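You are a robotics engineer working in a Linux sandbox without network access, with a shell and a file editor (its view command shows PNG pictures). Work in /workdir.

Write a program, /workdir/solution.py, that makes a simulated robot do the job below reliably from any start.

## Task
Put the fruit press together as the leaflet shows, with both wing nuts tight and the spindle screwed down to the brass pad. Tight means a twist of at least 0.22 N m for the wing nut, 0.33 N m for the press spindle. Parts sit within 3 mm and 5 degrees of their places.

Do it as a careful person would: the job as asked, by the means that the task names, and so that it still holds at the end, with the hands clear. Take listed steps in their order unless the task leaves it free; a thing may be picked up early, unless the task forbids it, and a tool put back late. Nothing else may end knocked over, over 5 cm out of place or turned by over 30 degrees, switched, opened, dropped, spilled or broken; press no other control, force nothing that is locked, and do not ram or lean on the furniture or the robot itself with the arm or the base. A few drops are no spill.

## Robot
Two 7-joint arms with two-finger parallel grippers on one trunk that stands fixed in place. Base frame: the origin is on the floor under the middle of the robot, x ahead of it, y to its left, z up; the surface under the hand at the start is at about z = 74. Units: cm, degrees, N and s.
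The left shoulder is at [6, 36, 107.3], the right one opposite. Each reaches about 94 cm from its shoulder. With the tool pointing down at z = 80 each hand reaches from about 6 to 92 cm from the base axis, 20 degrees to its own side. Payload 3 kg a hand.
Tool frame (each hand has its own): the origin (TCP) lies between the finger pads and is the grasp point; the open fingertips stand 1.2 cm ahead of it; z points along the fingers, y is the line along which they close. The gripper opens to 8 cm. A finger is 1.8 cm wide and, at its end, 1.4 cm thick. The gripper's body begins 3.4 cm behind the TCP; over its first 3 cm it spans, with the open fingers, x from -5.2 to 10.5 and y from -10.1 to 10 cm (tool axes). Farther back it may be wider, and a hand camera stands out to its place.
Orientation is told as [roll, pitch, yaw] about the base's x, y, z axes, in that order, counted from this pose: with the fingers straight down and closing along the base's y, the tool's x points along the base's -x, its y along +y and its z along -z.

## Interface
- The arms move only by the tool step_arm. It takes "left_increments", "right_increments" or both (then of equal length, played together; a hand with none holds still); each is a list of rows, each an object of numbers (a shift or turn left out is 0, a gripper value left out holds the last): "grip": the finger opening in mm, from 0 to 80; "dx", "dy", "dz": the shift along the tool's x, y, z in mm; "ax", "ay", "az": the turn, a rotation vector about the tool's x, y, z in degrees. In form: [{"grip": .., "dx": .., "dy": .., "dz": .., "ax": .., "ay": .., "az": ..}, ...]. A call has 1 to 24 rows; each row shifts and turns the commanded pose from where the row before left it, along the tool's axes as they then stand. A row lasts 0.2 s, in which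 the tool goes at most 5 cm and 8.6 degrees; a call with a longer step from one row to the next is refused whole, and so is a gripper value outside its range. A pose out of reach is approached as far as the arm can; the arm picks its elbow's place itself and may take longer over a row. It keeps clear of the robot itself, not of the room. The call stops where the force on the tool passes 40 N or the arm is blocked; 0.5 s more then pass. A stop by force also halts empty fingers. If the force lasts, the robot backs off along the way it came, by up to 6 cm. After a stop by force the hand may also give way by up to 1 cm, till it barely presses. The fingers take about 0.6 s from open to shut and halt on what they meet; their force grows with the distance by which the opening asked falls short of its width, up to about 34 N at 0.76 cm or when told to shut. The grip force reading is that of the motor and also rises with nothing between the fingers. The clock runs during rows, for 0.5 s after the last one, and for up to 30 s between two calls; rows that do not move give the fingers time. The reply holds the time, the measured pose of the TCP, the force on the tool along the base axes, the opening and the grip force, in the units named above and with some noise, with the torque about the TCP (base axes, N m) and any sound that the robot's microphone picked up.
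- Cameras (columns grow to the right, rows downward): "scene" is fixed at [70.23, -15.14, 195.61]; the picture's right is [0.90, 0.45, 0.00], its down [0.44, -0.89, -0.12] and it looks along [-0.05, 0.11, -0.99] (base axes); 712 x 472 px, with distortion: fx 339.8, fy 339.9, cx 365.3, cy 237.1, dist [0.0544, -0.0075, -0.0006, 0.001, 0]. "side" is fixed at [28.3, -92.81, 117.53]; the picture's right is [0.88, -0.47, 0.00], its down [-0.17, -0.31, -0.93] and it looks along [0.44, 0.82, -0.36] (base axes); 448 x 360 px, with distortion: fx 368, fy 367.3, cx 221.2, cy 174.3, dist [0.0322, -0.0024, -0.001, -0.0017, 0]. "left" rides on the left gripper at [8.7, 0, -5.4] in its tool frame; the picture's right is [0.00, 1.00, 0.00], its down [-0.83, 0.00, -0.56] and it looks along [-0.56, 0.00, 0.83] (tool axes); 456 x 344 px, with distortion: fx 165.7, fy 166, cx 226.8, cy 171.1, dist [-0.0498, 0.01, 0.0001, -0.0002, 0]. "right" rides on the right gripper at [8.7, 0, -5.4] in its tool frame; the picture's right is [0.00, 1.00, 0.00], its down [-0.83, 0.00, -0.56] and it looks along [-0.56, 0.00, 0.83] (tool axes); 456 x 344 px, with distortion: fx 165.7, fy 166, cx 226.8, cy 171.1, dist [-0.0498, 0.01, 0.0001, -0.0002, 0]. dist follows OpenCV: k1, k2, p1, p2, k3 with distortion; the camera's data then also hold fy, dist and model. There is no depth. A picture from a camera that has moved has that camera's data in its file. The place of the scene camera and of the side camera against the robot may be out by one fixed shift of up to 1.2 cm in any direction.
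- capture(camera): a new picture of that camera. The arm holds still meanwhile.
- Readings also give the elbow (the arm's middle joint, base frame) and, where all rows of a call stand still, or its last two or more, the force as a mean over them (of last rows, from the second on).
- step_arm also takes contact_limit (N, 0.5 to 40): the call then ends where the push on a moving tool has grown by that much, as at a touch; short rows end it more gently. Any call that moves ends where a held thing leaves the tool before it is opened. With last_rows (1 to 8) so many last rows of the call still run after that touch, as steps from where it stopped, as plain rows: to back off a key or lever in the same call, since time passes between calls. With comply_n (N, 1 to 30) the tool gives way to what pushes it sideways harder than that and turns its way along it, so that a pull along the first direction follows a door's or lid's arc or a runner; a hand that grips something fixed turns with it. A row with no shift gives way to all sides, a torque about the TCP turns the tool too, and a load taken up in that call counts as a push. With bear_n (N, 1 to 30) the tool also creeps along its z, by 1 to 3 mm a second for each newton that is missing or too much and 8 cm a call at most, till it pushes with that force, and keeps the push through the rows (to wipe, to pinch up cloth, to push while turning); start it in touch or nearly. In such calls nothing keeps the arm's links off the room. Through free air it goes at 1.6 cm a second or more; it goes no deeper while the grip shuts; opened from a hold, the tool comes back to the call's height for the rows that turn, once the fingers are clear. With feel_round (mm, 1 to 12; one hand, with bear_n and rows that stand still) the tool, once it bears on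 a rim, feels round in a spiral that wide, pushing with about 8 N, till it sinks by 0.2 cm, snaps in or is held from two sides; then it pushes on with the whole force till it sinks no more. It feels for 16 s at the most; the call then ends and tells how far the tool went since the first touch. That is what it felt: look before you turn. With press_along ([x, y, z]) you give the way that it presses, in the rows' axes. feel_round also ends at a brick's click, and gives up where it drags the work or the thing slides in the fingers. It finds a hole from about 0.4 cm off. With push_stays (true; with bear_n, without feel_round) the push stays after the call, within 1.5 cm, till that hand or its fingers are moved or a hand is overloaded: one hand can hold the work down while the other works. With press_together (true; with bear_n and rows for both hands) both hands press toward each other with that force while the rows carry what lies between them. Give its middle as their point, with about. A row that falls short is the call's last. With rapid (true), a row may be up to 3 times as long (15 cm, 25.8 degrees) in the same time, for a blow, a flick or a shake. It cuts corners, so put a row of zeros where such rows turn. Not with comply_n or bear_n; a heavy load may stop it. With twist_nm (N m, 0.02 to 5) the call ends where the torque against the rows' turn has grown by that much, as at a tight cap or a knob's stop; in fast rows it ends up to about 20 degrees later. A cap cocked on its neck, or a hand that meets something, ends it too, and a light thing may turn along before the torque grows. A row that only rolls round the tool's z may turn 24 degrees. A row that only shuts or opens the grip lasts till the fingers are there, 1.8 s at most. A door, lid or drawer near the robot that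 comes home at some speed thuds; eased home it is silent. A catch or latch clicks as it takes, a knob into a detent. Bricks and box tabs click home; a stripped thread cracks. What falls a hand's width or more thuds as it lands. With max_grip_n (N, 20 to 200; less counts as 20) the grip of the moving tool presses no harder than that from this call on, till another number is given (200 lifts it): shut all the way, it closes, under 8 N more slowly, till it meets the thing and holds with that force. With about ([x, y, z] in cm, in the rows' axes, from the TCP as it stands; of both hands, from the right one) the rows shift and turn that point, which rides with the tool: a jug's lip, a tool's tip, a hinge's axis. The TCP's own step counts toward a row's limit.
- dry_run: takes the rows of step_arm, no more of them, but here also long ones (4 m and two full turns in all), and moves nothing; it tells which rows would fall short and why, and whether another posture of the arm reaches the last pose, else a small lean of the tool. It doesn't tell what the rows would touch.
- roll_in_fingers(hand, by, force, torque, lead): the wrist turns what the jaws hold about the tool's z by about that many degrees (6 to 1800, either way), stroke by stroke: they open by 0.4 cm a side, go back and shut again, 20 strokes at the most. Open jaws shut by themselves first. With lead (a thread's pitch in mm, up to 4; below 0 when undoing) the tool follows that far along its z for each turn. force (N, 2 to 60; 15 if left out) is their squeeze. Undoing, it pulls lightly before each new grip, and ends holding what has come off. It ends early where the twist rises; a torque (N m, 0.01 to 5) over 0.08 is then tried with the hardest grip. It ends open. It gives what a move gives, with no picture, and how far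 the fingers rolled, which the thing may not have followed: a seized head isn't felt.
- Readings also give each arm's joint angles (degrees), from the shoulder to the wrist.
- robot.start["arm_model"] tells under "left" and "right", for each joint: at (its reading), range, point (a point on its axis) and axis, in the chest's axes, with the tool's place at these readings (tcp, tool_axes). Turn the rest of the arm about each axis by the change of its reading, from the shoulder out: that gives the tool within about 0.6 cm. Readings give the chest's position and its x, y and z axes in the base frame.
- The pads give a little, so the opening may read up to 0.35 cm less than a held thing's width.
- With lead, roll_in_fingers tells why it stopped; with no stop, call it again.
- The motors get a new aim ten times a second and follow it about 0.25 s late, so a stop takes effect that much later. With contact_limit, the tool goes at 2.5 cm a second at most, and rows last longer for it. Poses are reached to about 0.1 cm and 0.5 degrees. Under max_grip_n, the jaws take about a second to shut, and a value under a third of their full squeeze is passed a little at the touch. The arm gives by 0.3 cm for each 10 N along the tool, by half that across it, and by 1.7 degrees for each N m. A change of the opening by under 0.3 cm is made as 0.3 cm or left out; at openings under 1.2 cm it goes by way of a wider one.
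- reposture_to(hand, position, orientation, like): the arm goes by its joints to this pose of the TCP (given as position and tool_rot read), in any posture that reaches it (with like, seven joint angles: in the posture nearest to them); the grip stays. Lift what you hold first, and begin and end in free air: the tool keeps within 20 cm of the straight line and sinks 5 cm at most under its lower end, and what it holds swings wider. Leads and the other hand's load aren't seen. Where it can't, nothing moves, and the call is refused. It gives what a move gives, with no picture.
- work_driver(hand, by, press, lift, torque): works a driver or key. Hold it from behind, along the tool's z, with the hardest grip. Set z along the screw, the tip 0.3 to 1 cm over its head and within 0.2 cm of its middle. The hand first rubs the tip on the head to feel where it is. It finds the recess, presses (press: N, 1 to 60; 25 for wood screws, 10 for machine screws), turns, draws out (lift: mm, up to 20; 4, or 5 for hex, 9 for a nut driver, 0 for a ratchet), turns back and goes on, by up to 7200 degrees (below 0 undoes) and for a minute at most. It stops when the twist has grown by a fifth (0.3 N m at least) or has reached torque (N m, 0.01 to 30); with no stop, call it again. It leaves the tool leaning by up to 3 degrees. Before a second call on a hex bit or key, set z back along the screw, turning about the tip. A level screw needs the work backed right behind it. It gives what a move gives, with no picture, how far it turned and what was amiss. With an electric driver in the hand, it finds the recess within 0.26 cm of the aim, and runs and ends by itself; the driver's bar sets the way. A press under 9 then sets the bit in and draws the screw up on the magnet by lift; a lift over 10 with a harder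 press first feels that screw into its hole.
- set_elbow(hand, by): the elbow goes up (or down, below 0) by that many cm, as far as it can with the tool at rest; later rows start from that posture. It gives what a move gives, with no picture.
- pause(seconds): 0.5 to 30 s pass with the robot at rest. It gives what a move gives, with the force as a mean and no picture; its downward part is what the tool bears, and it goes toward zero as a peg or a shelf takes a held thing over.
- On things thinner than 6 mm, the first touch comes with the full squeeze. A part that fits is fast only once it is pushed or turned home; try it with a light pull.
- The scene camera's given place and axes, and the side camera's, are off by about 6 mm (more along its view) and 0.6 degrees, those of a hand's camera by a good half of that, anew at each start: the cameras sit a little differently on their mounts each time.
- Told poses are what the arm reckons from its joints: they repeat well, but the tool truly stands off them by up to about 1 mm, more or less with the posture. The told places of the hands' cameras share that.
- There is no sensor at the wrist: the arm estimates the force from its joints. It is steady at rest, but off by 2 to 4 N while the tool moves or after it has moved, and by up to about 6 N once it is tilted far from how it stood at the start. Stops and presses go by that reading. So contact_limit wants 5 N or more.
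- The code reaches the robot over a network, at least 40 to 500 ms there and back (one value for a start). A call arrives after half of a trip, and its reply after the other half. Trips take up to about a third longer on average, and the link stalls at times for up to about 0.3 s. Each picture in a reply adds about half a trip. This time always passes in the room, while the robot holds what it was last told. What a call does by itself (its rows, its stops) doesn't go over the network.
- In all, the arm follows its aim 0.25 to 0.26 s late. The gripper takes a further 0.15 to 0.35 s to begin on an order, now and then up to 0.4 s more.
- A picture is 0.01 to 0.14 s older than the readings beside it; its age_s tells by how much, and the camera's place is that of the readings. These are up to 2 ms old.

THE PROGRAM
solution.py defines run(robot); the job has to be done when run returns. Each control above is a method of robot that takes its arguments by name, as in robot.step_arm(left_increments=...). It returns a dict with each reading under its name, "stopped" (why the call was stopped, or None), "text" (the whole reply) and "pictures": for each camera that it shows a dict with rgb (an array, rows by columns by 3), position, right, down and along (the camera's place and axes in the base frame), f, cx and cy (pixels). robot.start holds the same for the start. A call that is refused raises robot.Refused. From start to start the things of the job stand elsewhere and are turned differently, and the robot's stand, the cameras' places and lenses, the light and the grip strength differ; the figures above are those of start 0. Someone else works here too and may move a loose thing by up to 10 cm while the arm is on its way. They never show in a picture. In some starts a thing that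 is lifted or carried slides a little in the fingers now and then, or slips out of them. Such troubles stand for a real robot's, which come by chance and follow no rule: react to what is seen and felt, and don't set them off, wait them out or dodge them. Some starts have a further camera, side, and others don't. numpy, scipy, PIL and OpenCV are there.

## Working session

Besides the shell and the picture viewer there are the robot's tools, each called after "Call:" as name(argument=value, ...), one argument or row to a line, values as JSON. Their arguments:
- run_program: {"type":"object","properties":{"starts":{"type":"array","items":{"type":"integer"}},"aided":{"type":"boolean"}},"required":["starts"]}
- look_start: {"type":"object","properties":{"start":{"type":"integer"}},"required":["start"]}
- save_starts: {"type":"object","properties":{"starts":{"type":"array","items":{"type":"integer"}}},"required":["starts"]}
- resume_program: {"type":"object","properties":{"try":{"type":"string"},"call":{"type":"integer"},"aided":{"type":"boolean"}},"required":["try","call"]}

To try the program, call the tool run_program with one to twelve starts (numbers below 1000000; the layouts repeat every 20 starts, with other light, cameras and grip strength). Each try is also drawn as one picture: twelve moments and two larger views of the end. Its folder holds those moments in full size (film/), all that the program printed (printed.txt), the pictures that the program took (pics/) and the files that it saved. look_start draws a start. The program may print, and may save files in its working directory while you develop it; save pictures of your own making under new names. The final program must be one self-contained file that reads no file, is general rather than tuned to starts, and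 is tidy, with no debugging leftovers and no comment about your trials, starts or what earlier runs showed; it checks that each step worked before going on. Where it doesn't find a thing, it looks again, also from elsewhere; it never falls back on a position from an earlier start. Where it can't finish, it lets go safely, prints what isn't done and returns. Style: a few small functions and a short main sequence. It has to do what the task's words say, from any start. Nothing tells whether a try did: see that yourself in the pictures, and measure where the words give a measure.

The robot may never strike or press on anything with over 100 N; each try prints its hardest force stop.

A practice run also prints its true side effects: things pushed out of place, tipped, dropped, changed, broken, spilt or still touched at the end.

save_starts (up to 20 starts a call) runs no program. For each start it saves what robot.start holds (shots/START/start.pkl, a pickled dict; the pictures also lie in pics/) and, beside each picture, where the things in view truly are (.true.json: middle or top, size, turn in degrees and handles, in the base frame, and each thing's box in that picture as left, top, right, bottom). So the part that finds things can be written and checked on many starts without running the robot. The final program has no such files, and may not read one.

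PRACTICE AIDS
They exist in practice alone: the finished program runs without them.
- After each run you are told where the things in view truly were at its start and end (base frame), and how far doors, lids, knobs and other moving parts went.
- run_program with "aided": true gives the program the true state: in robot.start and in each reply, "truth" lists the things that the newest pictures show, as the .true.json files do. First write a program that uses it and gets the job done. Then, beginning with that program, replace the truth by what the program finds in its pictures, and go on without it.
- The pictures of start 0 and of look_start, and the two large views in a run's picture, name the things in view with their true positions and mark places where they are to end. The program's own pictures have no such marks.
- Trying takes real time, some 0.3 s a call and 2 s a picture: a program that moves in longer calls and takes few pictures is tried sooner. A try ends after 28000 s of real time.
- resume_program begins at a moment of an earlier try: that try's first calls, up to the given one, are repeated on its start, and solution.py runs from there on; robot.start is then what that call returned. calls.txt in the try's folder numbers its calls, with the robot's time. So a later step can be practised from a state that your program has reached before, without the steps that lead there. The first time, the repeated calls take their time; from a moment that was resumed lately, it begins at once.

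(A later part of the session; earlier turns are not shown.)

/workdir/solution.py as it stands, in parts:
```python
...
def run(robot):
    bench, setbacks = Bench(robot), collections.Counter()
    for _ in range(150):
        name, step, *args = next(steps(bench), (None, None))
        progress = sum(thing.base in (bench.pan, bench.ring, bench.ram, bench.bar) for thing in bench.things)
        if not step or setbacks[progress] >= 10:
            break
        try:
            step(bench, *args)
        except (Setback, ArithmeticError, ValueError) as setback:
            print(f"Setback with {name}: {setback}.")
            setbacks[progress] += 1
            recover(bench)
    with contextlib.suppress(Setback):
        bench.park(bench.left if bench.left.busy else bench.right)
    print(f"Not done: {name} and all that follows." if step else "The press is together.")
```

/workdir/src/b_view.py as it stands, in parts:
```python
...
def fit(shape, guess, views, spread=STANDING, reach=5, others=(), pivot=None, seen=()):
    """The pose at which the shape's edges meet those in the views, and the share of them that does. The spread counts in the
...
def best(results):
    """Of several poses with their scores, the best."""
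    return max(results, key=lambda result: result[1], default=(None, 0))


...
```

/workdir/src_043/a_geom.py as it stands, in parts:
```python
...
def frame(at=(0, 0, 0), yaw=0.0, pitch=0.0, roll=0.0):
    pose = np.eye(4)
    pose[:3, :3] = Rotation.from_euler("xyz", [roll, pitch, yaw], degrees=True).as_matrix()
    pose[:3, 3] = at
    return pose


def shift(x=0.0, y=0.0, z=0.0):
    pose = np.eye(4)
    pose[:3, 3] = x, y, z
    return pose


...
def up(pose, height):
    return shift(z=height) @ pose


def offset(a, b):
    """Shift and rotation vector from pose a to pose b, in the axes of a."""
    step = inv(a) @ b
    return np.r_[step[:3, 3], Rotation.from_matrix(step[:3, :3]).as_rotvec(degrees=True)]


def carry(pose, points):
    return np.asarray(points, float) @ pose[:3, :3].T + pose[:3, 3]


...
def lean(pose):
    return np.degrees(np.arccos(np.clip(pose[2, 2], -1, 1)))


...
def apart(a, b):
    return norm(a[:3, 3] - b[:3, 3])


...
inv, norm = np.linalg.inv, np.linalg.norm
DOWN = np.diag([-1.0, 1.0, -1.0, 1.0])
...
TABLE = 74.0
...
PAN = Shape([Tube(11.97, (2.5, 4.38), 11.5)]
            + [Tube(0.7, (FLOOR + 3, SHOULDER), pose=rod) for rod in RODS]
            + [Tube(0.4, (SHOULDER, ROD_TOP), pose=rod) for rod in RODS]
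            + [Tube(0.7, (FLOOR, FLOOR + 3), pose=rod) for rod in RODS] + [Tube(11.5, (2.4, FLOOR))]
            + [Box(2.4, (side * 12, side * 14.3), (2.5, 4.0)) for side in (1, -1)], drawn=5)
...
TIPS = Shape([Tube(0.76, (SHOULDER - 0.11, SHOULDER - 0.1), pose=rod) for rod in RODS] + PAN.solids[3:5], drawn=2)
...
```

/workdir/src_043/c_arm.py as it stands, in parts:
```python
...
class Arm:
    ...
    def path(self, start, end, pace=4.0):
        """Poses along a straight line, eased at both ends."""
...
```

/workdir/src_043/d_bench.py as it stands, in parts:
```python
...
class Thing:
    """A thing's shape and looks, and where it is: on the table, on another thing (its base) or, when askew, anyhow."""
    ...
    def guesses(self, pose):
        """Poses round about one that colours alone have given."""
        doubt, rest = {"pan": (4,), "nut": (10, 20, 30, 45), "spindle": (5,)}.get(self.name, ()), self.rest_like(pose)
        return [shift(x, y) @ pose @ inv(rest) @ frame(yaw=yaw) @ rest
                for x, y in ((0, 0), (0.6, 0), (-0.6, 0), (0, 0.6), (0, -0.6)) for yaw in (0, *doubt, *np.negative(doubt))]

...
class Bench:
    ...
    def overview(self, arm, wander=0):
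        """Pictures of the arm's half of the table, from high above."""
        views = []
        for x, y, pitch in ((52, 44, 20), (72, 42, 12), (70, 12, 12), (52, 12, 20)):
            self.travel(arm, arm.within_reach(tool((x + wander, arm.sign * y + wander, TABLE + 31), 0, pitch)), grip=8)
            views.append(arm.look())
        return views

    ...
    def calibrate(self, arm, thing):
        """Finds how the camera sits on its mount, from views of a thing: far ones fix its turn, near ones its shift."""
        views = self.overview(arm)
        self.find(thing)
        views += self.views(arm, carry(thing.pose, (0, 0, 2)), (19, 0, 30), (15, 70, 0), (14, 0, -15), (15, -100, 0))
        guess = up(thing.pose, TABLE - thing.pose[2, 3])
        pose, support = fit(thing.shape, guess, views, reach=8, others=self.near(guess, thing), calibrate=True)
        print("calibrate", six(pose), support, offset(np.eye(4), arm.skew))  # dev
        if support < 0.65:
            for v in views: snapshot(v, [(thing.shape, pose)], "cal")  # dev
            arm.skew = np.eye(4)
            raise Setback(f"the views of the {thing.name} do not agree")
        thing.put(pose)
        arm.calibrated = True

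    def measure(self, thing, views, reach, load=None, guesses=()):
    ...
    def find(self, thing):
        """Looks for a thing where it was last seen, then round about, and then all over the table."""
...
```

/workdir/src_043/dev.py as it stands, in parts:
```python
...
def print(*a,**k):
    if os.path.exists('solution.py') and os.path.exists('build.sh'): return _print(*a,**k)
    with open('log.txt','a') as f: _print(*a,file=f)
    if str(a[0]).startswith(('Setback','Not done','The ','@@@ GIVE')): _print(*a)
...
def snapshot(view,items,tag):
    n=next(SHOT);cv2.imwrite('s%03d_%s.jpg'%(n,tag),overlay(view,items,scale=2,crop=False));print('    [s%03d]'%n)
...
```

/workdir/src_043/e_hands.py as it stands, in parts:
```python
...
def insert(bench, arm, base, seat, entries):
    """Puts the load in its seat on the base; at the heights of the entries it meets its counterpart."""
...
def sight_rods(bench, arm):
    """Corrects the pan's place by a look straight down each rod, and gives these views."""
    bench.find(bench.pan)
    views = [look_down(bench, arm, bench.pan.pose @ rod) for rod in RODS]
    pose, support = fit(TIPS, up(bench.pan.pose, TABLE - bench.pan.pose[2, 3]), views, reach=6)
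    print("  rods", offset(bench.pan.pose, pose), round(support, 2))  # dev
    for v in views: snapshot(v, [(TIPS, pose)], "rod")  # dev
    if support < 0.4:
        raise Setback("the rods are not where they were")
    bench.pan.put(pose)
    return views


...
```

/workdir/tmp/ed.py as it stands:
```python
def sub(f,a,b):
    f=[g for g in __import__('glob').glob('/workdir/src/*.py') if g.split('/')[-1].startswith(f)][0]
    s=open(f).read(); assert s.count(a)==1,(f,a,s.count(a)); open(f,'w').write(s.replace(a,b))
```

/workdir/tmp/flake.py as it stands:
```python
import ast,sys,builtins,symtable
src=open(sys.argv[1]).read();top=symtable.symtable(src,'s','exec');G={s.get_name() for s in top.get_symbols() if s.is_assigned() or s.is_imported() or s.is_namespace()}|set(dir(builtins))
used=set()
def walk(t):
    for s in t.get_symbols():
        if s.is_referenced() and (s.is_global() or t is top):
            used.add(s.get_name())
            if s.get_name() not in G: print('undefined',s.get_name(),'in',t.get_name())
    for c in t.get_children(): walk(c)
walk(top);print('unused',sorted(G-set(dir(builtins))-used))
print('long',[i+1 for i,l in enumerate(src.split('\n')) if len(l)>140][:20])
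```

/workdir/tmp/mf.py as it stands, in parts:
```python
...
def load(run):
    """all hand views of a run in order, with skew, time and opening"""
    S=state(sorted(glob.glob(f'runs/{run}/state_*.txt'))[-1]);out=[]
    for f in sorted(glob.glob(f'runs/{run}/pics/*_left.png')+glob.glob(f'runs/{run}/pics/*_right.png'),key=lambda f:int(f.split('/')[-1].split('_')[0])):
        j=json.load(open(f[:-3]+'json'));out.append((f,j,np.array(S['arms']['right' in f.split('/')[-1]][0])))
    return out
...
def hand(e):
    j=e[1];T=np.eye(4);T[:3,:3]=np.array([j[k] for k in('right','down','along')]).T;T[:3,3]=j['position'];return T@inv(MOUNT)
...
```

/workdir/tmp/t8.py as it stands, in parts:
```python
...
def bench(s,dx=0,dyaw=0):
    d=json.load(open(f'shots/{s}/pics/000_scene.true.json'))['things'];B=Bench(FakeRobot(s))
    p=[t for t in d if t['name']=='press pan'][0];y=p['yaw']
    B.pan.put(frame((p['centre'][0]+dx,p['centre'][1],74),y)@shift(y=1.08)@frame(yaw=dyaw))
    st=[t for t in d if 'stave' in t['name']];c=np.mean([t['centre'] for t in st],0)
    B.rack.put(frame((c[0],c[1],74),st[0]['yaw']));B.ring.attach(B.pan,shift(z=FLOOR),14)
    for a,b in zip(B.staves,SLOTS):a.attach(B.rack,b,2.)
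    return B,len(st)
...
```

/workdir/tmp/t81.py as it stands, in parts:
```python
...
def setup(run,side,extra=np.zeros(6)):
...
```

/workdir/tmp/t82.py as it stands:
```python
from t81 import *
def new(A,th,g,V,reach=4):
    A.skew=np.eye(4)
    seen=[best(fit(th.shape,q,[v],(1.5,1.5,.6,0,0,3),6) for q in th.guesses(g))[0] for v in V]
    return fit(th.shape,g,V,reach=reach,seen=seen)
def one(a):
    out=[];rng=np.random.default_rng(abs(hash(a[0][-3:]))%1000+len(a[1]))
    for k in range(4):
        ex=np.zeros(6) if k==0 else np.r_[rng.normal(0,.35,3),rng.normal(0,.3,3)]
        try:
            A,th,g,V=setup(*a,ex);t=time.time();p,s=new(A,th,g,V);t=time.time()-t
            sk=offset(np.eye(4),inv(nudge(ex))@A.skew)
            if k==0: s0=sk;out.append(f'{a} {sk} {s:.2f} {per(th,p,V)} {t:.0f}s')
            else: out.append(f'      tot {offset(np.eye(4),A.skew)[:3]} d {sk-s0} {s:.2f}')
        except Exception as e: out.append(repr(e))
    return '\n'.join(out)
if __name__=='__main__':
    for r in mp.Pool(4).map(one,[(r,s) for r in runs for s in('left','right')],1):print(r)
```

```bash
cd /workdir && python3 - <<'E'
import sys;sys.path.insert(0,'tmp')
from ed import sub
sub('d_','''        """Finds how the camera sits on its mount, from views of a thing: far ones fix its turn, near ones its shift."""
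        views = self.overview(arm)
        self.find(thing)
        views += self.views(arm, carry(thing.pose, (0, 0, 2)), (19, 0, 30), (15, 70, 0), (14, 0, -15), (15, -100, 0))
        guess = up(thing.pose, TABLE - thing.pose[2, 3])
        pose, support = fit(thing.shape, guess, views, reach=8, others=self.near(guess, thing), calibrate=True)
        print("calibrate", six(pose), support, offset(np.eye(4), arm.skew))  # dev
        if support < 0.65:
            for v in views: snapshot(v, [(thing.shape, pose)], "cal")  # dev
''','''        """Finds how the camera sits on its mount, from views of a thing: far ones fix its turn, near ones its shift.
        They all have to agree, for the thing may have been moved between them."""
        far = self.overview(arm)
        self.find(thing)
        near = self.views(arm, carry(thing.pose, (0, 0, 2)), (19, 0, 30), (15, 70, 0), (14, 0, -15), (15, -100, 0))
        shape, guess, others = thing.shape, up(thing.pose, TABLE - thing.pose[2, 3]), self.near(thing.pose, thing)
        seen = [best(fit(shape, start, [view], (1.5, 1.5, 0.6, 0, 0, 3), 6, others) for start in thing.guesses(guess))[0]
                for view in far + near]
        pose, support = fit(shape, guess, far + near, reach=8, others=others, seen=seen)
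        least = min(fit(shape, pose, [view], (0.001, 0.001, 0, 0, 0, 0), 1.5, others)[1] for view in near)
        print("calibrate", six(pose), support, least, offset(np.eye(4), arm.skew))  # dev
        if support < 0.72 or least < 0.5:
            for v in far + near: snapshot(v, [(thing.shape, pose)], "cal")  # dev
''')
sub('e_','''    pose, support = fit(TIPS, up(bench.pan.pose, TABLE - bench.pan.pose[2, 3]), views, reach=6)
''','''    guesses = bench.pan.guesses(up(bench.pan.pose, TABLE - bench.pan.pose[2, 3]))
    pose, support = best(fit(TIPS, guess, views, reach=6) for guess in guesses)
''')
E
cat > tmp/t85.py <<'E'
from t82 import *
def one(run):
    out=[]
    for side in ('left','right'):
        A,th,g,V=setup(run,side);p,s=new(A,th,g,V,8)
        if s<.75: continue
        fs=sorted(glob.glob(f'runs/{run}/pics/*_{side}.png'),key=lambda f:int(f.split('/')[-1].split('_')[0]))
        E=[(f,json.load(open(f[:-3]+'json')),A.skew) for f in fs]
        for a,b in zip(E,E[1:]):
            pa,pb=np.array(a[1]['position']),np.array(b[1]['position'])
            if abs(pa[2]-100.4)<.5 and abs(pb[2]-100.4)<.5 and abs(norm(pa-pb)-18.4)<.8 and lean(hand(a)@DOWN)<2:
                W=[mk(a),mk(b)];d=pa-pb;g=frame((*(pa+pb)[:2]/2,74),np.degrees(np.arctan2(d[1],d[0])))
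                pan=Thing("pan",PAN,"red",180)
                p1,s1=fit(TIPS,g,W,reach=6);t=time.time()
                R=[fit(TIPS,q,W,reach=6) for q in pan.guesses(g)];p2,s2=best(R)
                wrong=max([s for q,s in R if apart(q,p2)>.1 or abs(offset(q,p2)[5])>.6],default=0)
                out.append(f'{run} {a[0][-14:]} {s1:.2f} {s2:.2f} wrong {wrong:.2f} {offset(p1,p2)[[0,1,5]]} {offset(g,p2)[[0,1,5]]} {time.time()-t:.1f}')
    return '\n'.join(out)
if __name__=='__main__':
    for r in mp.Pool(4).map(one,runs,1):print(r)
E
time OMP_NUM_THREADS=1 python3 tmp/t85.py
```

```text
040_start306 s/135_left.png 0.78 0.78 wrong 0.59 [ 0.  0. -0.] [-0.02 -0.07 -0.46] 1.6
040_start306 /548_right.png 0.89 0.89 wrong 0.75 [ 0.  0. -0.] [ 0.04 -0.02 -0.03] 1.2
040_start306 /621_right.png 0.83 0.83 wrong 0.64 [-0.  0.  0.] [-0.02  0.08  0.23] 1.2
040_start306 /641_right.png 0.92 0.92 wrong 0.74 [0. 0. 0.] [0.03 0.08 0.03] 1.1
040_start306 /660_right.png 0.87 0.87 wrong 0.70 [-0.  0.  0.] [-0.02  0.07  0.22] 1.1
040_start306 /679_right.png 0.90 0.90 wrong 0.73 [ 0.  0. -0.] [-0.    0.13  0.12] 1.0
040_start306 /698_right.png 0.86 0.86 wrong 0.64 [ 0.  0. -0.] [-0.01  0.06  0.07] 1.0
040_start306 /716_right.png 0.86 0.86 wrong 0.67 [0. 0. 0.] [-0.01  0.01  0.21] 1.4
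040_start306 /735_right.png 0.87 0.87 wrong 0.70 [ 0.  0. -0.] [-0.01  0.13  0.2 ] 1.0
040_start306 /754_right.png 0.87 0.87 wrong 0.69 [ 0.  0. -0.] [-0.01  0.13  0.27] 1.1
040_start306 /774_right.png 0.92 0.92 wrong 0.72 [ 0.  0. -0.] [-0.01  0.06  0.23] 1.3
040_start306 /793_right.png 0.78 0.83 wrong 0.66 [-0. -0.  0.] [-0.02  0.04  0.08] 1.3
040_start307 s/131_left.png 0.81 0.81 wrong 0.54 [ 0. -0. -0.] [-0.07 -0.04 -0.11] 1.0
040_start307 /549_right.png 0.84 0.84 wrong 0.63 [ 0. -0. -0.] [ 0.03  0.18 -0.41] 1.3
040_start307 /625_right.png 0.81 0.81 wrong 0.57 [0. 0. 0.] [-0.02 -0.09  0.03] 1.2
040_start307 /681_right.png 0.65 0.65 wrong 0.52 [ 0.  0. -0.] [ 0.01  0.11 -0.5 ] 1.1
040_start311 s/138_left.png 0.76 0.76 wrong 0.56 [ 0.  0. -0.] [-0.    0.13  0.4 ] 1.1
040_start311 /552_right.png 0.79 0.79 wrong 0.54 [0. 0. 0.] [ 0.14  0.06 -0.15] 1.2
040_start311 /580_right.png 0.87 0.87 wrong 0.60 [ 0.  0. -0.] [0.07 0.12 0.26] 1.1
040_start311 /655_right.png 0.71 0.71 wrong 0.49 [ 0.  0. -0.] [ 0.03  0.08 -0.3 ] 1.1
040_start314 s/128_left.png 0.89 0.89 wrong 0.63 [ 0.  0. -0.] [ 0.04  0.03 -0.55] 1.7
040_start314 /550_right.png 0.79 0.79 wrong 0.54 [ 0.  0. -0.] [-0.09 -0.05 -0.18] 1.3
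040_start314 /623_right.png 0.81 0.81 wrong 0.55 [-0.  0.  0.] [-0.05 -0.02  0.18] 1.0
043_start301 s/131_left.png 0.84 0.84 wrong 0.61 [ 0. -0.  0.] [-0.02  0.04 -0.12] 1.0
043_start302 s/135_left.png 0.83 0.83 wrong 0.60 [0. 0. 0.] [-0.02 -0.09  0.01] 1.1
043_start302 /606_right.png 0.95 0.95 wrong 0.74 [-0.  0. -0.] [-0.06 -0.08 -0.24] 1.0
043_start302 /692_right.png 0.95 0.95 wrong 0.72 [0. 0. 0.] [-0.04  0.04 -0.16] 1.1
043_start310 s/128_left.png 0.33 0.92 wrong 0.64 [ 0.2  -0.33  1.01] [ 0.39 -0.43 -0.28] 1.0
043_start310 s/154_left.png 0.86 0.86 wrong 0.61 [0. 0. 0.] [ 0.22 -0.24 -0.24] 0.9
043_start310 s/179_left.png 0.39 0.90 wrong 0.65 [ 0.06 -0.33  1.23] [ 0.28 -0.38 -0.26] 1.0
043_start310 s/337_left.png 0.39 0.94 wrong 0.70 [ 0.18 -0.32  0.95] [ 0.35 -0.35  0.19] 1.1
043_start310 s/360_left.png 0.62 0.81 wrong 0.62 [ 0.01 -0.11 -0.71] [ 0.15 -0.49 -1.05] 1.3
043_start310 s/383_left.png 0.41 0.83 wrong 0.66 [ 0.5  -0.52  1.27] [ 0.26 -0.51 -0.73] 1.0
043_start310 s/405_left.png 0.68 0.87 wrong 0.68 [ 0.03 -0.11 -0.69] [ 0.38 -0.33 -0.18] 1.0
043_start310 s/428_left.png 0.30 0.79 wrong 0.54 [ 0.62 -0.84 -0.22] [ 0.27 -0.58 -0.88] 1.0
043_start310 s/450_left.png 0.37 0.84 wrong 0.60 [ 0.76 -0.32  1.3 ] [ 0.38 -0.45 -0.42] 0.9
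043_start310 s/472_left.png 0.33 0.83 wrong 0.63 [ 0.42 -0.68  0.42] [ 0.21 -0.65 -0.95] 1.0
043_start312 s/133_left.png 0.84 0.84 wrong 0.60 [-0.  0. -0.] [-0.08  0.05  0.01] 1.1
043_start312 /766_right.png 0.78 0.78 wrong 0.66 [ 0. -0.  0.] [-0.15  0.12 -0.08] 1.3
043_start312 /852_right.png 0.83 0.83 wrong 0.56 [-0.  0.  0.] [-0.06  0.1  -0.54] 1.3
043_start312 /869_right.png 0.87 0.87 wrong 0.56 [-0.  0.  0.] [-0.01  0.13  0.05] 1.1
043_start313 s/129_left.png 0.86 0.86 wrong 0.58 [ 0.  0. -0.] [ 0.12 -0.02 -0.51] 1.0
043_start313 /603_right.png 0.68 0.68 wrong 0.52 [0. 0. 0.] [-0.04  0.06  0.03] 1.0
043_start313 /684_right.png 0.63 0.65 wrong 0.52 [-0.  0.  0.] [0.03 0.08 0.21] 1.0
043_start315 s/131_left.png 0.87 0.87 wrong 0.60 [ 0. -0.  0.] [0.07 0.14 0.18] 1.0
043_start315 s/169_left.png 0.84 0.84 wrong 0.57 [ 0. -0.  0.] [0.09 0.2  0.82] 1.0
043_start315 /583_right.png 0.94 0.94 wrong 0.71 [ 0.  0. -0.] [ 0.01  0.12 -0.1 ] 0.7
043_start315 /670_right.png 0.92 0.92 wrong 0.68 [ 0. -0.  0.] [0.05 0.15 0.14] 0.8
043_start316 s/121_left.png 0.87 0.87 wrong 0.58 [ 0.  0. -0.] [-0.03 -0.01 -0.19] 0.8
043_start316 /551_right.png 0.95 0.95 wrong 0.68 [ 0.  0. -0.] [-0.02 -0.07  0.06] 0.8
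043_start316 /624_right.png 0.81 0.81 wrong 0.60 [ 0.  0. -0.] [ 0.02  0.06 -0.08] 0.8
043_start326 s/132_left.png 0.84 0.84 wrong 0.60 [0. 0. 0.] [ 0.12 -0.01 -0.33] 0.5
043_start326 /542_right.png 0.83 0.83 wrong 0.64 [0. 0. 0.] [-0.02 -0.07  0.04] 0.5
043_start326 /617_right.png 0.97 0.97 wrong 0.83 [ 0. -0. -0.] [ 0.   -0.03  0.06] 0.5
real	1m25.588s
user	2m46.790s
sys	0m0.818s
```

```bash
cd /workdir && cat build.sh final.sh && ./build.sh && sed -i 's/for _ in range(150):/for _ in range(5):/' solution.py && grep -n "range(5):" solution.py
```

```text
#!/bin/bash
# usage: build.sh [state] exp.py
cd /workdir; cat src/[a-g]_*.py src/dev.py "$@" > solution.py; python3 -m py_compile solution.py
#!/bin/bash
cd /workdir; cat src/[a-g]_*.py | grep -v '# dev$' > ${1:-solution.py}; python3 -m py_compile ${1:-solution.py}
1938:    for _ in range(5):
```

Call:
run_program(
  starts=[310,301],
)

```text
start 310: the program ran to its end; ended at 280 s after 182 calls; force stops 0; side effects: none; picture: runs/044_start310/film.png
truly, at the start (base frame, cm): press pan middle [60.3, -4.9, 82.9], turned -91.0 degrees; socket ring middle [67.6, 21.1, 75.0], turned 101.0 degrees; oak stave middle [47.4, 41.5, 79.6], turned -88.0 degrees; oak stave middle [47.6, 36.9, 79.6], turned -88.0 degrees; oak stave middle [47.8, 32.3, 79.6], turned -88.0 degrees; oak stave middle [47.9, 27.7, 79.6], turned -88.0 degrees; oak stave middle [48.1, 23.1, 79.6], turned -88.0 degrees; oak stave middle [48.3, 18.5, 79.6], turned -88.0 degrees; oak stave middle [53.4, 41.7, 79.6], turned -88.0 degrees; oak stave middle [53.6, 37.1, 79.6], turned -88.0 degrees; oak stave middle [53.8, 32.5, 79.6], turned -88.0 degrees; oak stave middle [53.9, 27.9, 79.6], turned -88.0 degrees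; oak stave middle [54.1, 23.3, 79.6], turned -88.0 degrees; oak stave middle [54.3, 18.7, 79.6], turned -88.0 degrees; top hoop middle [71.5, -29.7, 74.7], turned 168.0 degrees; beech ram middle [66.5, -55.5, 79.4], turned 170.0 degrees
truly, at the end (base frame, cm): press pan middle [60.3, -4.9, 82.9], turned -91.0 degrees; socket ring middle [61.5, -5.0, 78.0], turned 89.0 degrees; oak stave middle [47.4, 41.5, 79.6], turned -88.0 degrees; oak stave middle [47.6, 36.9, 79.6], turned -88.0 degrees; oak stave middle [47.8, 32.3, 79.6], turned -88.0 degrees; oak stave middle [47.9, 27.7, 79.6], turned -88.0 degrees; oak stave middle [48.1, 23.1, 79.6], turned -88.0 degrees; oak stave middle [65.7, -9.2, 82.4], turned -136.0 degrees; oak stave middle [53.4, 41.7, 79.6], turned -88.0 degrees; oak stave middle [53.6, 37.1, 79.6], turned -88.0 degrees; oak stave middle [53.8, 32.5, 79.6], turned -88.0 degrees; oak stave middle [53.9, 27.9, 79.6], turned -88.0 degrees; oak stave middle [54.1, 23.3, 79.6], turned -88.0 degrees; oak stave middle [54.3, 18.7, 79.6], turned -88.0 degrees; top hoop middle [71.5, -29.7, 74.7], turned 168.0 degrees; beech ram middle [66.5, -55.5, 79.4], turned 170.0 degrees
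Not done: the staves and all that follows.

start 301: the program ran to its end; ended at 348 s after 180 calls; force stops 0; side effects: none; picture: runs/044_start301/film.png
truly, at the start (base frame, cm): press pan middle [67.0, 1.5, 82.9], turned -99.0 degrees; socket ring middle [75.5, 44.3, 75.0], turned 30.0 degrees; oak stave middle [47.6, 44.4, 79.6], turned -91.0 degrees; oak stave middle [47.5, 39.8, 79.6], turned -91.0 degrees; oak stave middle [47.4, 35.2, 79.6], turned -91.0 degrees; oak stave middle [47.3, 30.6, 79.6], turned -91.0 degrees; oak stave middle [47.1, 26.0, 79.6], turned -91.0 degrees; oak stave middle [47.0, 21.4, 79.6], turned -91.0 degrees; oak stave middle [53.6, 44.2, 79.6], turned -91.0 degrees; oak stave middle [53.5, 39.6, 79.6], turned -91.0 degrees; oak stave middle [53.4, 35.0, 79.6], turned -91.0 degrees; oak stave middle [53.3, 30.4, 79.6], turned -91.0 degrees; oak stave middle [53.1, 25.8, 79.6], turned -91.0 degrees; oak stave middle [53.0, 21.2, 79.6], turned -91.0 degrees; top hoop middle [77.5, -23.4, 74.7], turned -82.0 degrees; beech ram middle [73.9, -44.6, 79.4], turned 36.0 degrees
truly, at the end (base frame, cm): press pan middle [67.0, 1.5, 82.9], turned -99.0 degrees; socket ring middle [68.2, 1.3, 78.0], turned 81.0 degrees; oak stave middle [47.6, 44.4, 79.6], turned -91.0 degrees; oak stave middle [47.5, 39.8, 79.6], turned -91.0 degrees; oak stave middle [47.4, 35.2, 79.6], turned -91.0 degrees; oak stave middle [47.3, 30.6, 79.6], turned -91.0 degrees; oak stave middle [47.1, 26.0, 79.6], turned -91.0 degrees; oak stave middle [47.0, 21.4, 79.6], turned -91.0 degrees; oak stave middle [53.6, 44.2, 79.6], turned -91.0 degrees; oak stave middle [53.5, 39.6, 79.6], turned -91.0 degrees; oak stave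 middle [53.4, 35.0, 79.6], turned -91.0 degrees; oak stave middle [53.3, 30.4, 79.6], turned -91.0 degrees; oak stave middle [53.1, 25.8, 79.6], turned -91.0 degrees; oak stave middle [73.7, -1.1, 82.4], turned -114.0 degrees; top hoop middle [77.5, -23.4, 74.7], turned -82.0 degrees; beech ram middle [73.9, -44.6, 79.4], turned 36.0 degrees
Not done: the staves and all that follows.
```

```bash
cd /workdir; for s in 310 301; do grep -h "#####\|calibrate \|rods\|Setback\|lowered\|stands" runs/044_start$s/log.txt | cut -c1-170; echo; done; cat src/c_arm.py src/f_screw.py
```

```text
##### survey
##### calibrate
calibrate [ 54.34 -31.48  73.88   0.     0.    90.  ] 0.9107692307692308 0.7346938775510204 [ 0.29  0.06 -0.68  0.05  0.01  0.05]
##### calibrate
calibrate [ 67.49  21.15  74.01   0.     0.   100.87] 0.9278723404255319 0.9450726978998385 [ 0.51  0.   -0.   -0.12 -0.08 -0.14]
##### seat_ring
  rods [ 0.04 -0.12  0.03  0.    0.   -0.33] 0.84
  lowered, 12.71 left t=214.9 [ 67.27  -3.38  91.17   0.3   -0.1  -75.9 ] F [ 0.5  0.2 -1.5] T [-0.01 -0.2   0.09] open 1.87 44.0  
  lowered, 0.01 left t=231.4 [ 67.36  -3.45  78.47   0.2   -0.1  -75.9 ] F [ 0.5 -0.7 -2.3] T [ 0.16 -0.12 -0.02] open 1.9 44.2 stopped in row 8 (left hand): the force on
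  stands [-0.   -0.04  0.01  0.22  0.09 -0.18] 0.98
##### seat_stave
  lowered, -0.08 left t=272.0 [  65.63   -9.22   87.      0.     -6.7  -136.2 ] F [-0.5 -1.   1.8] T [ 0.15 -0.05  0.  ] open 0.92 43.8 stopped in row 6 (left hand): the 
  stands [ 0.01  0.1  -0.09  0.4   0.1  -1.05] 0.99

##### survey
##### calibrate
calibrate [ 59.48 -26.42  73.95   0.     0.    89.99] 0.8676923076923077 0.6775510204081633 [ 0.52 -0.28  0.16  0.05  0.3  -0.25]
##### calibrate
calibrate [75.52 44.35 74.07  0.    0.   30.29] 0.9006665233283165 0.9106239460370995 [ 0.2   0.11 -0.01 -0.2  -0.11  0.02]
##### seat_ring
  rods [-0.    0.01 -0.07  0.    0.   -0.07] 0.87
  lowered, 12.71 left t=267.2 [ 62.44  -0.74  91.21   0.1    0.2  -70.  ] F [-1.3  1.8 -4.2] T [-0.18  0.02  0.07] open 2.18 28.4  
  lowered, 0.08 left t=287.5 [ 62.48  -0.82  78.6    0.1    0.2  -70.  ] F [-3.2  0.9 -2.5] T [-0.05 -0.13  0.05] open 2.18 28.0 stopped in row 8 (left hand): the force o
  stands [-0.03 -0.1   0.06  0.04 -0.12 -0.08] 0.98
##### seat_stave
  lowered, -0.02 left t=338.0 [  73.8    -1.01   86.93    0.      0.   -114.3 ] F [-0.6 -1.6  0.9] T [ 0.09 -0.12  0.09] open 0.94 28.0 stopped in row 6 (left hand): the 
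  stands [-0.03  0.08 -0.04  0.09 -0.09  0.15] 0.94



# ---------------------------------------------------------------- the arms

class Setback(Exception):
    """A step did not go as planned."""


class NoWay(Setback):
    """An arm cannot take a thing from where it is to where it should go."""


class OutOfReach(Setback):
    """A hand has come only near to where it should go."""


class Arm:
    def __init__(self, robot, side):
        self.robot, self.side, self.skew = robot, side, np.eye(4)
        self.sign = 1 if side == "left" else -1
        self.shoulder = np.add(robot.start["chest position"], (6, 36 * self.sign, 0))
        self.read(robot.start)
        self.aim, self.settled = self.pose.copy(), 1
        self.load, self.held, self.knocked, self.busy, self.calibrated = None, None, False, True, False

    def read(self, reply):
        self.reply = reply
        roll, pitch, yaw = reply[self.side + "_tool_rot"]
        self.pose = frame(reply[self.side + "_position"], yaw, pitch, roll) @ DOWN
        self.opening = reply[self.side + "_opening"]
        self.force = np.array(reply[self.side + "_ft_force"], float)
        self.torque = np.array(reply[self.side + "_torque"], float)

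    def order(self, control, **arguments):
        try:
            self.read(control(**arguments))
        except self.robot.Refused as refusal:
            raise Setback(f"the {self.side} arm refused a move ({refusal})")

    def send(self, rows, **options):
        """Plays rows and keeps track of the commanded pose. Tells why they stopped, or None."""
        for first in range(0, len(rows), 24):
            batch, before = rows[first:first + 24], self.pose
            self.order(self.robot.step_arm, **{self.side + "_increments": batch}, **options)
            for row in batch:
                six = np.array([row.get(key, 0.0) for key in ("dx", "dy", "dz", "ax", "ay", "az")])
                self.aim = self.aim @ nudge(six / [10, 10, 10, 1, 1, 1])
            miss = offset(self.aim, self.pose)
            if self.reply["stopped"] or norm(miss[:3]) > 1.5 or norm(miss[3:]) > 5:
                self.aim, self.settled = self.pose.copy(), 1
            if self.reply["stopped"]: show(self, "  STOP")  # dev
            if self.load and self.opening < 0.3:
                thing, self.load = self.load, None
                thing.lose((before + self.pose)[:2, 3] / 2)
                raise Setback(f"the {thing.name} has slipped out of the fingers")
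            if self.reply["stopped"]:
                return self.reply["stopped"]
        return None

    def rows(self, poses):
        rows, last = [], self.aim
        for pose in poses:
            six = offset(last, pose) * [10, 10, 10, 1, 1, 1]
            rows.append(dict(zip(("dx", "dy", "dz", "ax", "ay", "az"), map(float, six))))
            last = pose
        return rows

    def azimuth(self, pose):
        return bearing(pose[:3, 3] - self.shoulder)

    def angles(self, pose):
        """The hand's tilt about the base's x and y, and its yaw in the turn that the wrist can take."""
        yaw = self.azimuth(pose) - 45 * self.sign + self.twist(pose)
        return np.r_[offset(np.eye(4), pose @ DOWN @ frame(yaw=-yaw))[3:5], yaw]

    def stretch(self, pose):
        """How far the wrist has to be from the shoulder, less what the arm can span."""
        way = carry(inv(pose), self.shoulder) + (0, 0, 20.7)
        return np.hypot(norm(way[:2]) - 8.8, way[2]) - 71.9

    def forearm(self, pose):
        """The forearm's pose for a hand's pose: at the wrist, with x toward the raised elbow and z along the wrist's hinge."""
        elbow = self.shoulder
        for _ in range(3):
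            wrist = pose @ frame((0, 0, -20.7), bearing(carry(inv(pose), elbow))) @ shift(x=8.8)
            way = self.shoulder - wrist[:3, 3]
            rise = np.arcsin(way[2] / norm(way)) + np.arccos(min(1, (way @ way + 39.3 ** 2 - 32.6 ** 2) / (78.6 * norm(way))))
            elbow = wrist[:3, 3] + 39.3 * polar(np.cos(rise), bearing(way), np.sin(rise))
        hinge = wrist @ ACROSS
        return hinge @ frame(yaw=bearing(carry(inv(hinge), elbow)))

    def twist(self, pose):
        """How far the wrist is turned from the middle of its range."""
        return wrap(heading(pose @ DOWN) - self.azimuth(pose) + 45 * self.sign)

    def within_reach(self, pose, spare=2.5):
        while self.stretch(pose) > -spare and norm(pose[:2, 3] - self.shoulder[:2]) > 30:
            pose = shift(*polar(-0.5, self.azimuth(pose))) @ pose
        while self.stretch(pose) < -50:
            pose = up(pose, 1)
        return pose

    def reaches(self, poses):
        """Asks the robot whether the hand could pass through these poses."""
        steps = [step for a, b in zip((self.aim, *poses), poses) for step in self.path(a, b)[::-12][::-1]]
        try:
            reply = self.robot.dry_run(**{self.side + "_increments": self.rows(steps[-24:])})
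        except self.robot.Refused:
            return True
        if any("would fall short" in key for key in reply): print("dry", reply["text"][:300])  # dev
        return not any("would fall short" in key for key in reply)

    def path(self, start, end, pace=4.0):
        """Poses along a straight line, eased at both ends."""
        first, last = (np.r_[pose[:3, 3], self.angles(pose)] for pose in (start, end))
        change = last - first
        if norm(offset(start, end)[3:]) < 25:
            change[5] = wrap(change[5])
        count = max(norm(change[:3]) / pace, (norm(change[3:5]) + abs(change[5])) / 8.3)
        weights = np.ones(1) if count < 0.5 else np.r_[0.5, np.ones(max(0, int(np.ceil(count)) - 1)), 0.5]
        stations = first + np.outer(np.cumsum(weights) / weights.sum(), change)
        return [nudge([*six[:5], 0]) @ frame(yaw=six[5]) @ DOWN for six in stations]

    def move(self, *poses, pace=4.0, grip=None, **options):
        steps = [step for a, b in zip((self.aim, *poses), poses) for step in self.path(a, b, pace)]
        rows = self.rows(steps)
        if grip is not None:
            rows[0]["grip"] = float(10 * grip)
        return self.send(rows, **options)

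    def go(self, *poses, pace=4.0, grip=None):
        """A move through free air."""
        stopped = self.move(*poses, pace=pace, grip=grip)
        miss = offset(poses[-1], self.pose)
        if stopped:
            raise Setback(f"the {self.side} hand did not arrive ({stopped})")
        if norm(miss[:3]) > 0.6 or norm(miss[3:]) > 2.5:
            print("reach", six(self.pose @ DOWN), self.reply[self.side + "_joint angles"], miss)  # dev
            raise OutOfReach(f"the {self.side} hand does not reach its place")
        self.settled = min(self.settled + 1, 8)
        self.aim = self.aim @ nudge(offset(self.aim, self.pose) / self.settled)

    def raise_elbow(self):
        """Undoes the elbow's slow drift to the side, which would wind the shoulder up to its end."""
        swing, lift, swivel = self.reply[self.side + "_joint angles"][:3]
        if self.load or lean(self.pose @ DOWN) > 35:
            return
        if max(abs(swivel), abs(swing + self.sign * self.azimuth(self.pose))) > 65 and self.pose[0, 3] < 72:
            self.unwind()
        elif abs(swivel) > 20 and abs(lift) > 12:
            self.order(self.robot.set_elbow, hand=self.side, by=20)
            self.aim, self.settled = self.pose.copy(), 1
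            print("  elbow", swing, lift, swivel, self.reply[self.side + "_joint angles"][:3])  # dev

    def unwind(self):
        """Rises high over everything, and goes by the joints into a posture with the elbow up."""
        before = self.reply[self.side + "_joint angles"]  # dev
        self.move(up(self.aim, max(0, TABLE + 33 - self.aim[2, 3])))
        high = self.within_reach(tool((*self.pose[:2, 3], TABLE + 33), heading(self.pose @ DOWN)))
        like = [-self.sign * self.azimuth(high), -15, 0, 135, 0, 60, np.clip(self.sign * self.twist(high) - 45, -200, 110)]
        self.order(self.robot.reposture_to, hand=self.side, position=high[:3, 3].tolist(),
                   orientation=[0, 0, float(heading(high @ DOWN))], like=list(map(float, like)))
        self.aim, self.settled = self.pose.copy(), 1
        print("  unwind", before, self.reply[self.side + "_joint angles"], six(self.pose @ DOWN), self.reply["stopped"])  # dev

    def grip(self, opening, **options):
        self.send([{"grip": float(10 * opening)}], **options)

    def look(self):
        self.send([{}])
        return View(self.robot.capture(camera=self.side)["pictures"][self.side], self)


# ---------------------------------------------------------------- threads

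def stroke(hand, axis, angle, lead=0.0, step=22.5):
    """Poses of a hand that turns clockwise about an upright axis and follows a thread."""
    parts = np.linspace(0, angle, 1 + max(1, int(np.ceil(abs(angle) / step))))[1:]
    return [shift(*axis, -lead * part / 360) @ frame(yaw=-part) @ shift(*-axis) @ hand for part in parts]


def wound_back(arm, place):
    """The heading from which the wrist can turn farthest clockwise."""
    return arm.azimuth(place) - 45 * arm.sign + 140


def catch_thread(arm, axis, lead):
    """Presses the load on its thread and turns it in. Tells whether it then holds against a light pull."""
    arm.move(up(arm.aim, -0.18))
    arm.send(arm.rows(stroke(arm.aim, axis, 270, lead, 15)))
    show(arm, "  turned in")  # dev
    turned_in = arm.pose
    arm.move(up(turned_in, 0.55))
    show(arm, "  pulled")  # dev
    holds = arm.pose[2, 3] < turned_in[2, 3] + 0.25
    arm.move(turned_in)
    return holds


def resists(arm, axis):
    """Turns on in small steps. Tells whether the twist rises well over what counts as tight."""
    twists = [0, 0]
    for _ in range(20):
        arm.send(arm.rows(stroke(arm.aim, axis, 2.5)) + [{}, {}])
        twists.append(arm.torque[2])
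        if twists[-1] > 0.95 or np.mean(twists[-3:]) > 0.6 or len(twists) > 7 and np.mean(twists[-6:]) < 0.12:
            break
    print("  twists", np.array(twists[2:]))  # dev
    return twists[-1] > 0.95 or np.mean(twists[-3:]) > 0.6 or np.mean(twists[-6:]) > 0.45


def regrip(arm, axis, height, angle, lift, width):
    """Lets go of the load, turns back by that angle and takes it again. It tries again a little further on if it misses."""
    for angle in (angle, -30, -30):
        end = tool((*axis, height), heading(arm.pose @ DOWN))
        poses = [up(end, lift), *stroke(up(end, lift), axis, -angle)]
        arm.send([{"grip": 52.0}] + arm.rows(poses + [up(poses[-1], -lift)]) + [{}, {"grip": 0.0}])
        if abs(arm.opening - width) < 0.4:
            return
    raise Setback(f"the fingers missed the {arm.load.name}")


def screw_down(arm, axis, lead, heights, lift, expected):
    """Turns the load by half turns until it is tight, gripping it between those heights. Tells how many turns that took."""
    width, last, turned, doubted = arm.opening, wound_back(arm, arm.pose) - 225, 0, False
    for _ in range(int(3 * expected) + 8):
        if arm.angles(arm.pose)[2] < last + 60:
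            regrip(arm, axis, np.clip(arm.aim[2, 3], *heights), 180, lift, width)
        before, angle = arm.pose, arm.angles(arm.aim)[2] - last
        step = 22.5 if turned < 0.6 * expected - 0.5 else 11
        stopped = arm.send(arm.rows(stroke(arm.aim, axis, angle, lead, step)), twist_nm=0.45)
        turned += (arm.angles(before)[2] - arm.angles(arm.pose)[2]) / 360
        show(arm, "  stroke %s %.2f" % (axis, turned))  # dev
        if stopped and resists(arm, axis):
            if turned > 0.7 * expected or doubted:
                return turned
            regrip(arm, axis, np.clip(arm.aim[2, 3], *heights), 0, 0, width)
            doubted = True
        elif not stopped and abs(angle - 180) < 50:
            axis = 0.3 * axis + 0.35 * (before + arm.pose)[:2, 3]
    raise Setback(f"the {arm.load.name} does not get tight")


def fasten(bench, arm, thing, grasps, top, lead, travel, lift):
    """Takes a thing and screws it down by that travel, on the thread that begins at a place on the crossbar."""
    bar = bench.bar
    fetch(bench, arm, thing, grasps, bar, turns(top, 45))
    seat = top @ frame(yaw=wound_back(arm, bar.pose @ top) - heading(bar.pose @ top @ inv(arm.held) @ DOWN))
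    bench.cross(arm, up(bar.pose @ seat, 1) @ inv(arm.held))
    for aside in ASIDE[:8]:
        line_up(bench, arm, bar, seat, 0.9)
        goal = beside(arm, bar.pose @ seat, aside)
        arm.go(up(goal, 0.6) @ inv(arm.held))
        touched = arm.move(up(goal, -0.6) @ inv(arm.held), pace=0.15, contact_limit=6)
        print("  touch at", (arm.pose @ arm.held - goal)[2, 3])  # dev
        if touched and catch_thread(arm, goal[:2, 3], lead):
            break
    else:
        raise Setback(f"the {thing.name} does not catch its thread")
    height, expected = goal[2, 3] + grasps[0].pose[2, 3], travel / lead - 0.75
    turned = screw_down(arm, goal[:2, 3], lead, (height - travel + 0.1, height - 0.2), lift, expected)
    print(f"The {thing.name} is tight at {arm.torque[2]:.2f} N m, after {turned + 0.75:.1f} turns.")
    if turned < 0.4 * expected:
        print("That is sooner than it should be: it may not be all the way down.")
    thing.attach(bar, up(top, -travel) @ frame(yaw=heading(arm.pose @ arm.held) - heading(bar.pose)), 0)
    release(arm, 3.2)
    verify_dev(bench, arm, thing)  # dev
```

```bash
cd /workdir && ./final.sh && python3 tmp/flake.py solution.py; cp -r src src_044; cp solution.py final_044.py; grep -c "" solution.py; grep -n "calibrate=" -r solution.py
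```

```text
unused ['ROD', 'WING', 'radii', 'run', 'x']
long []
1910
```

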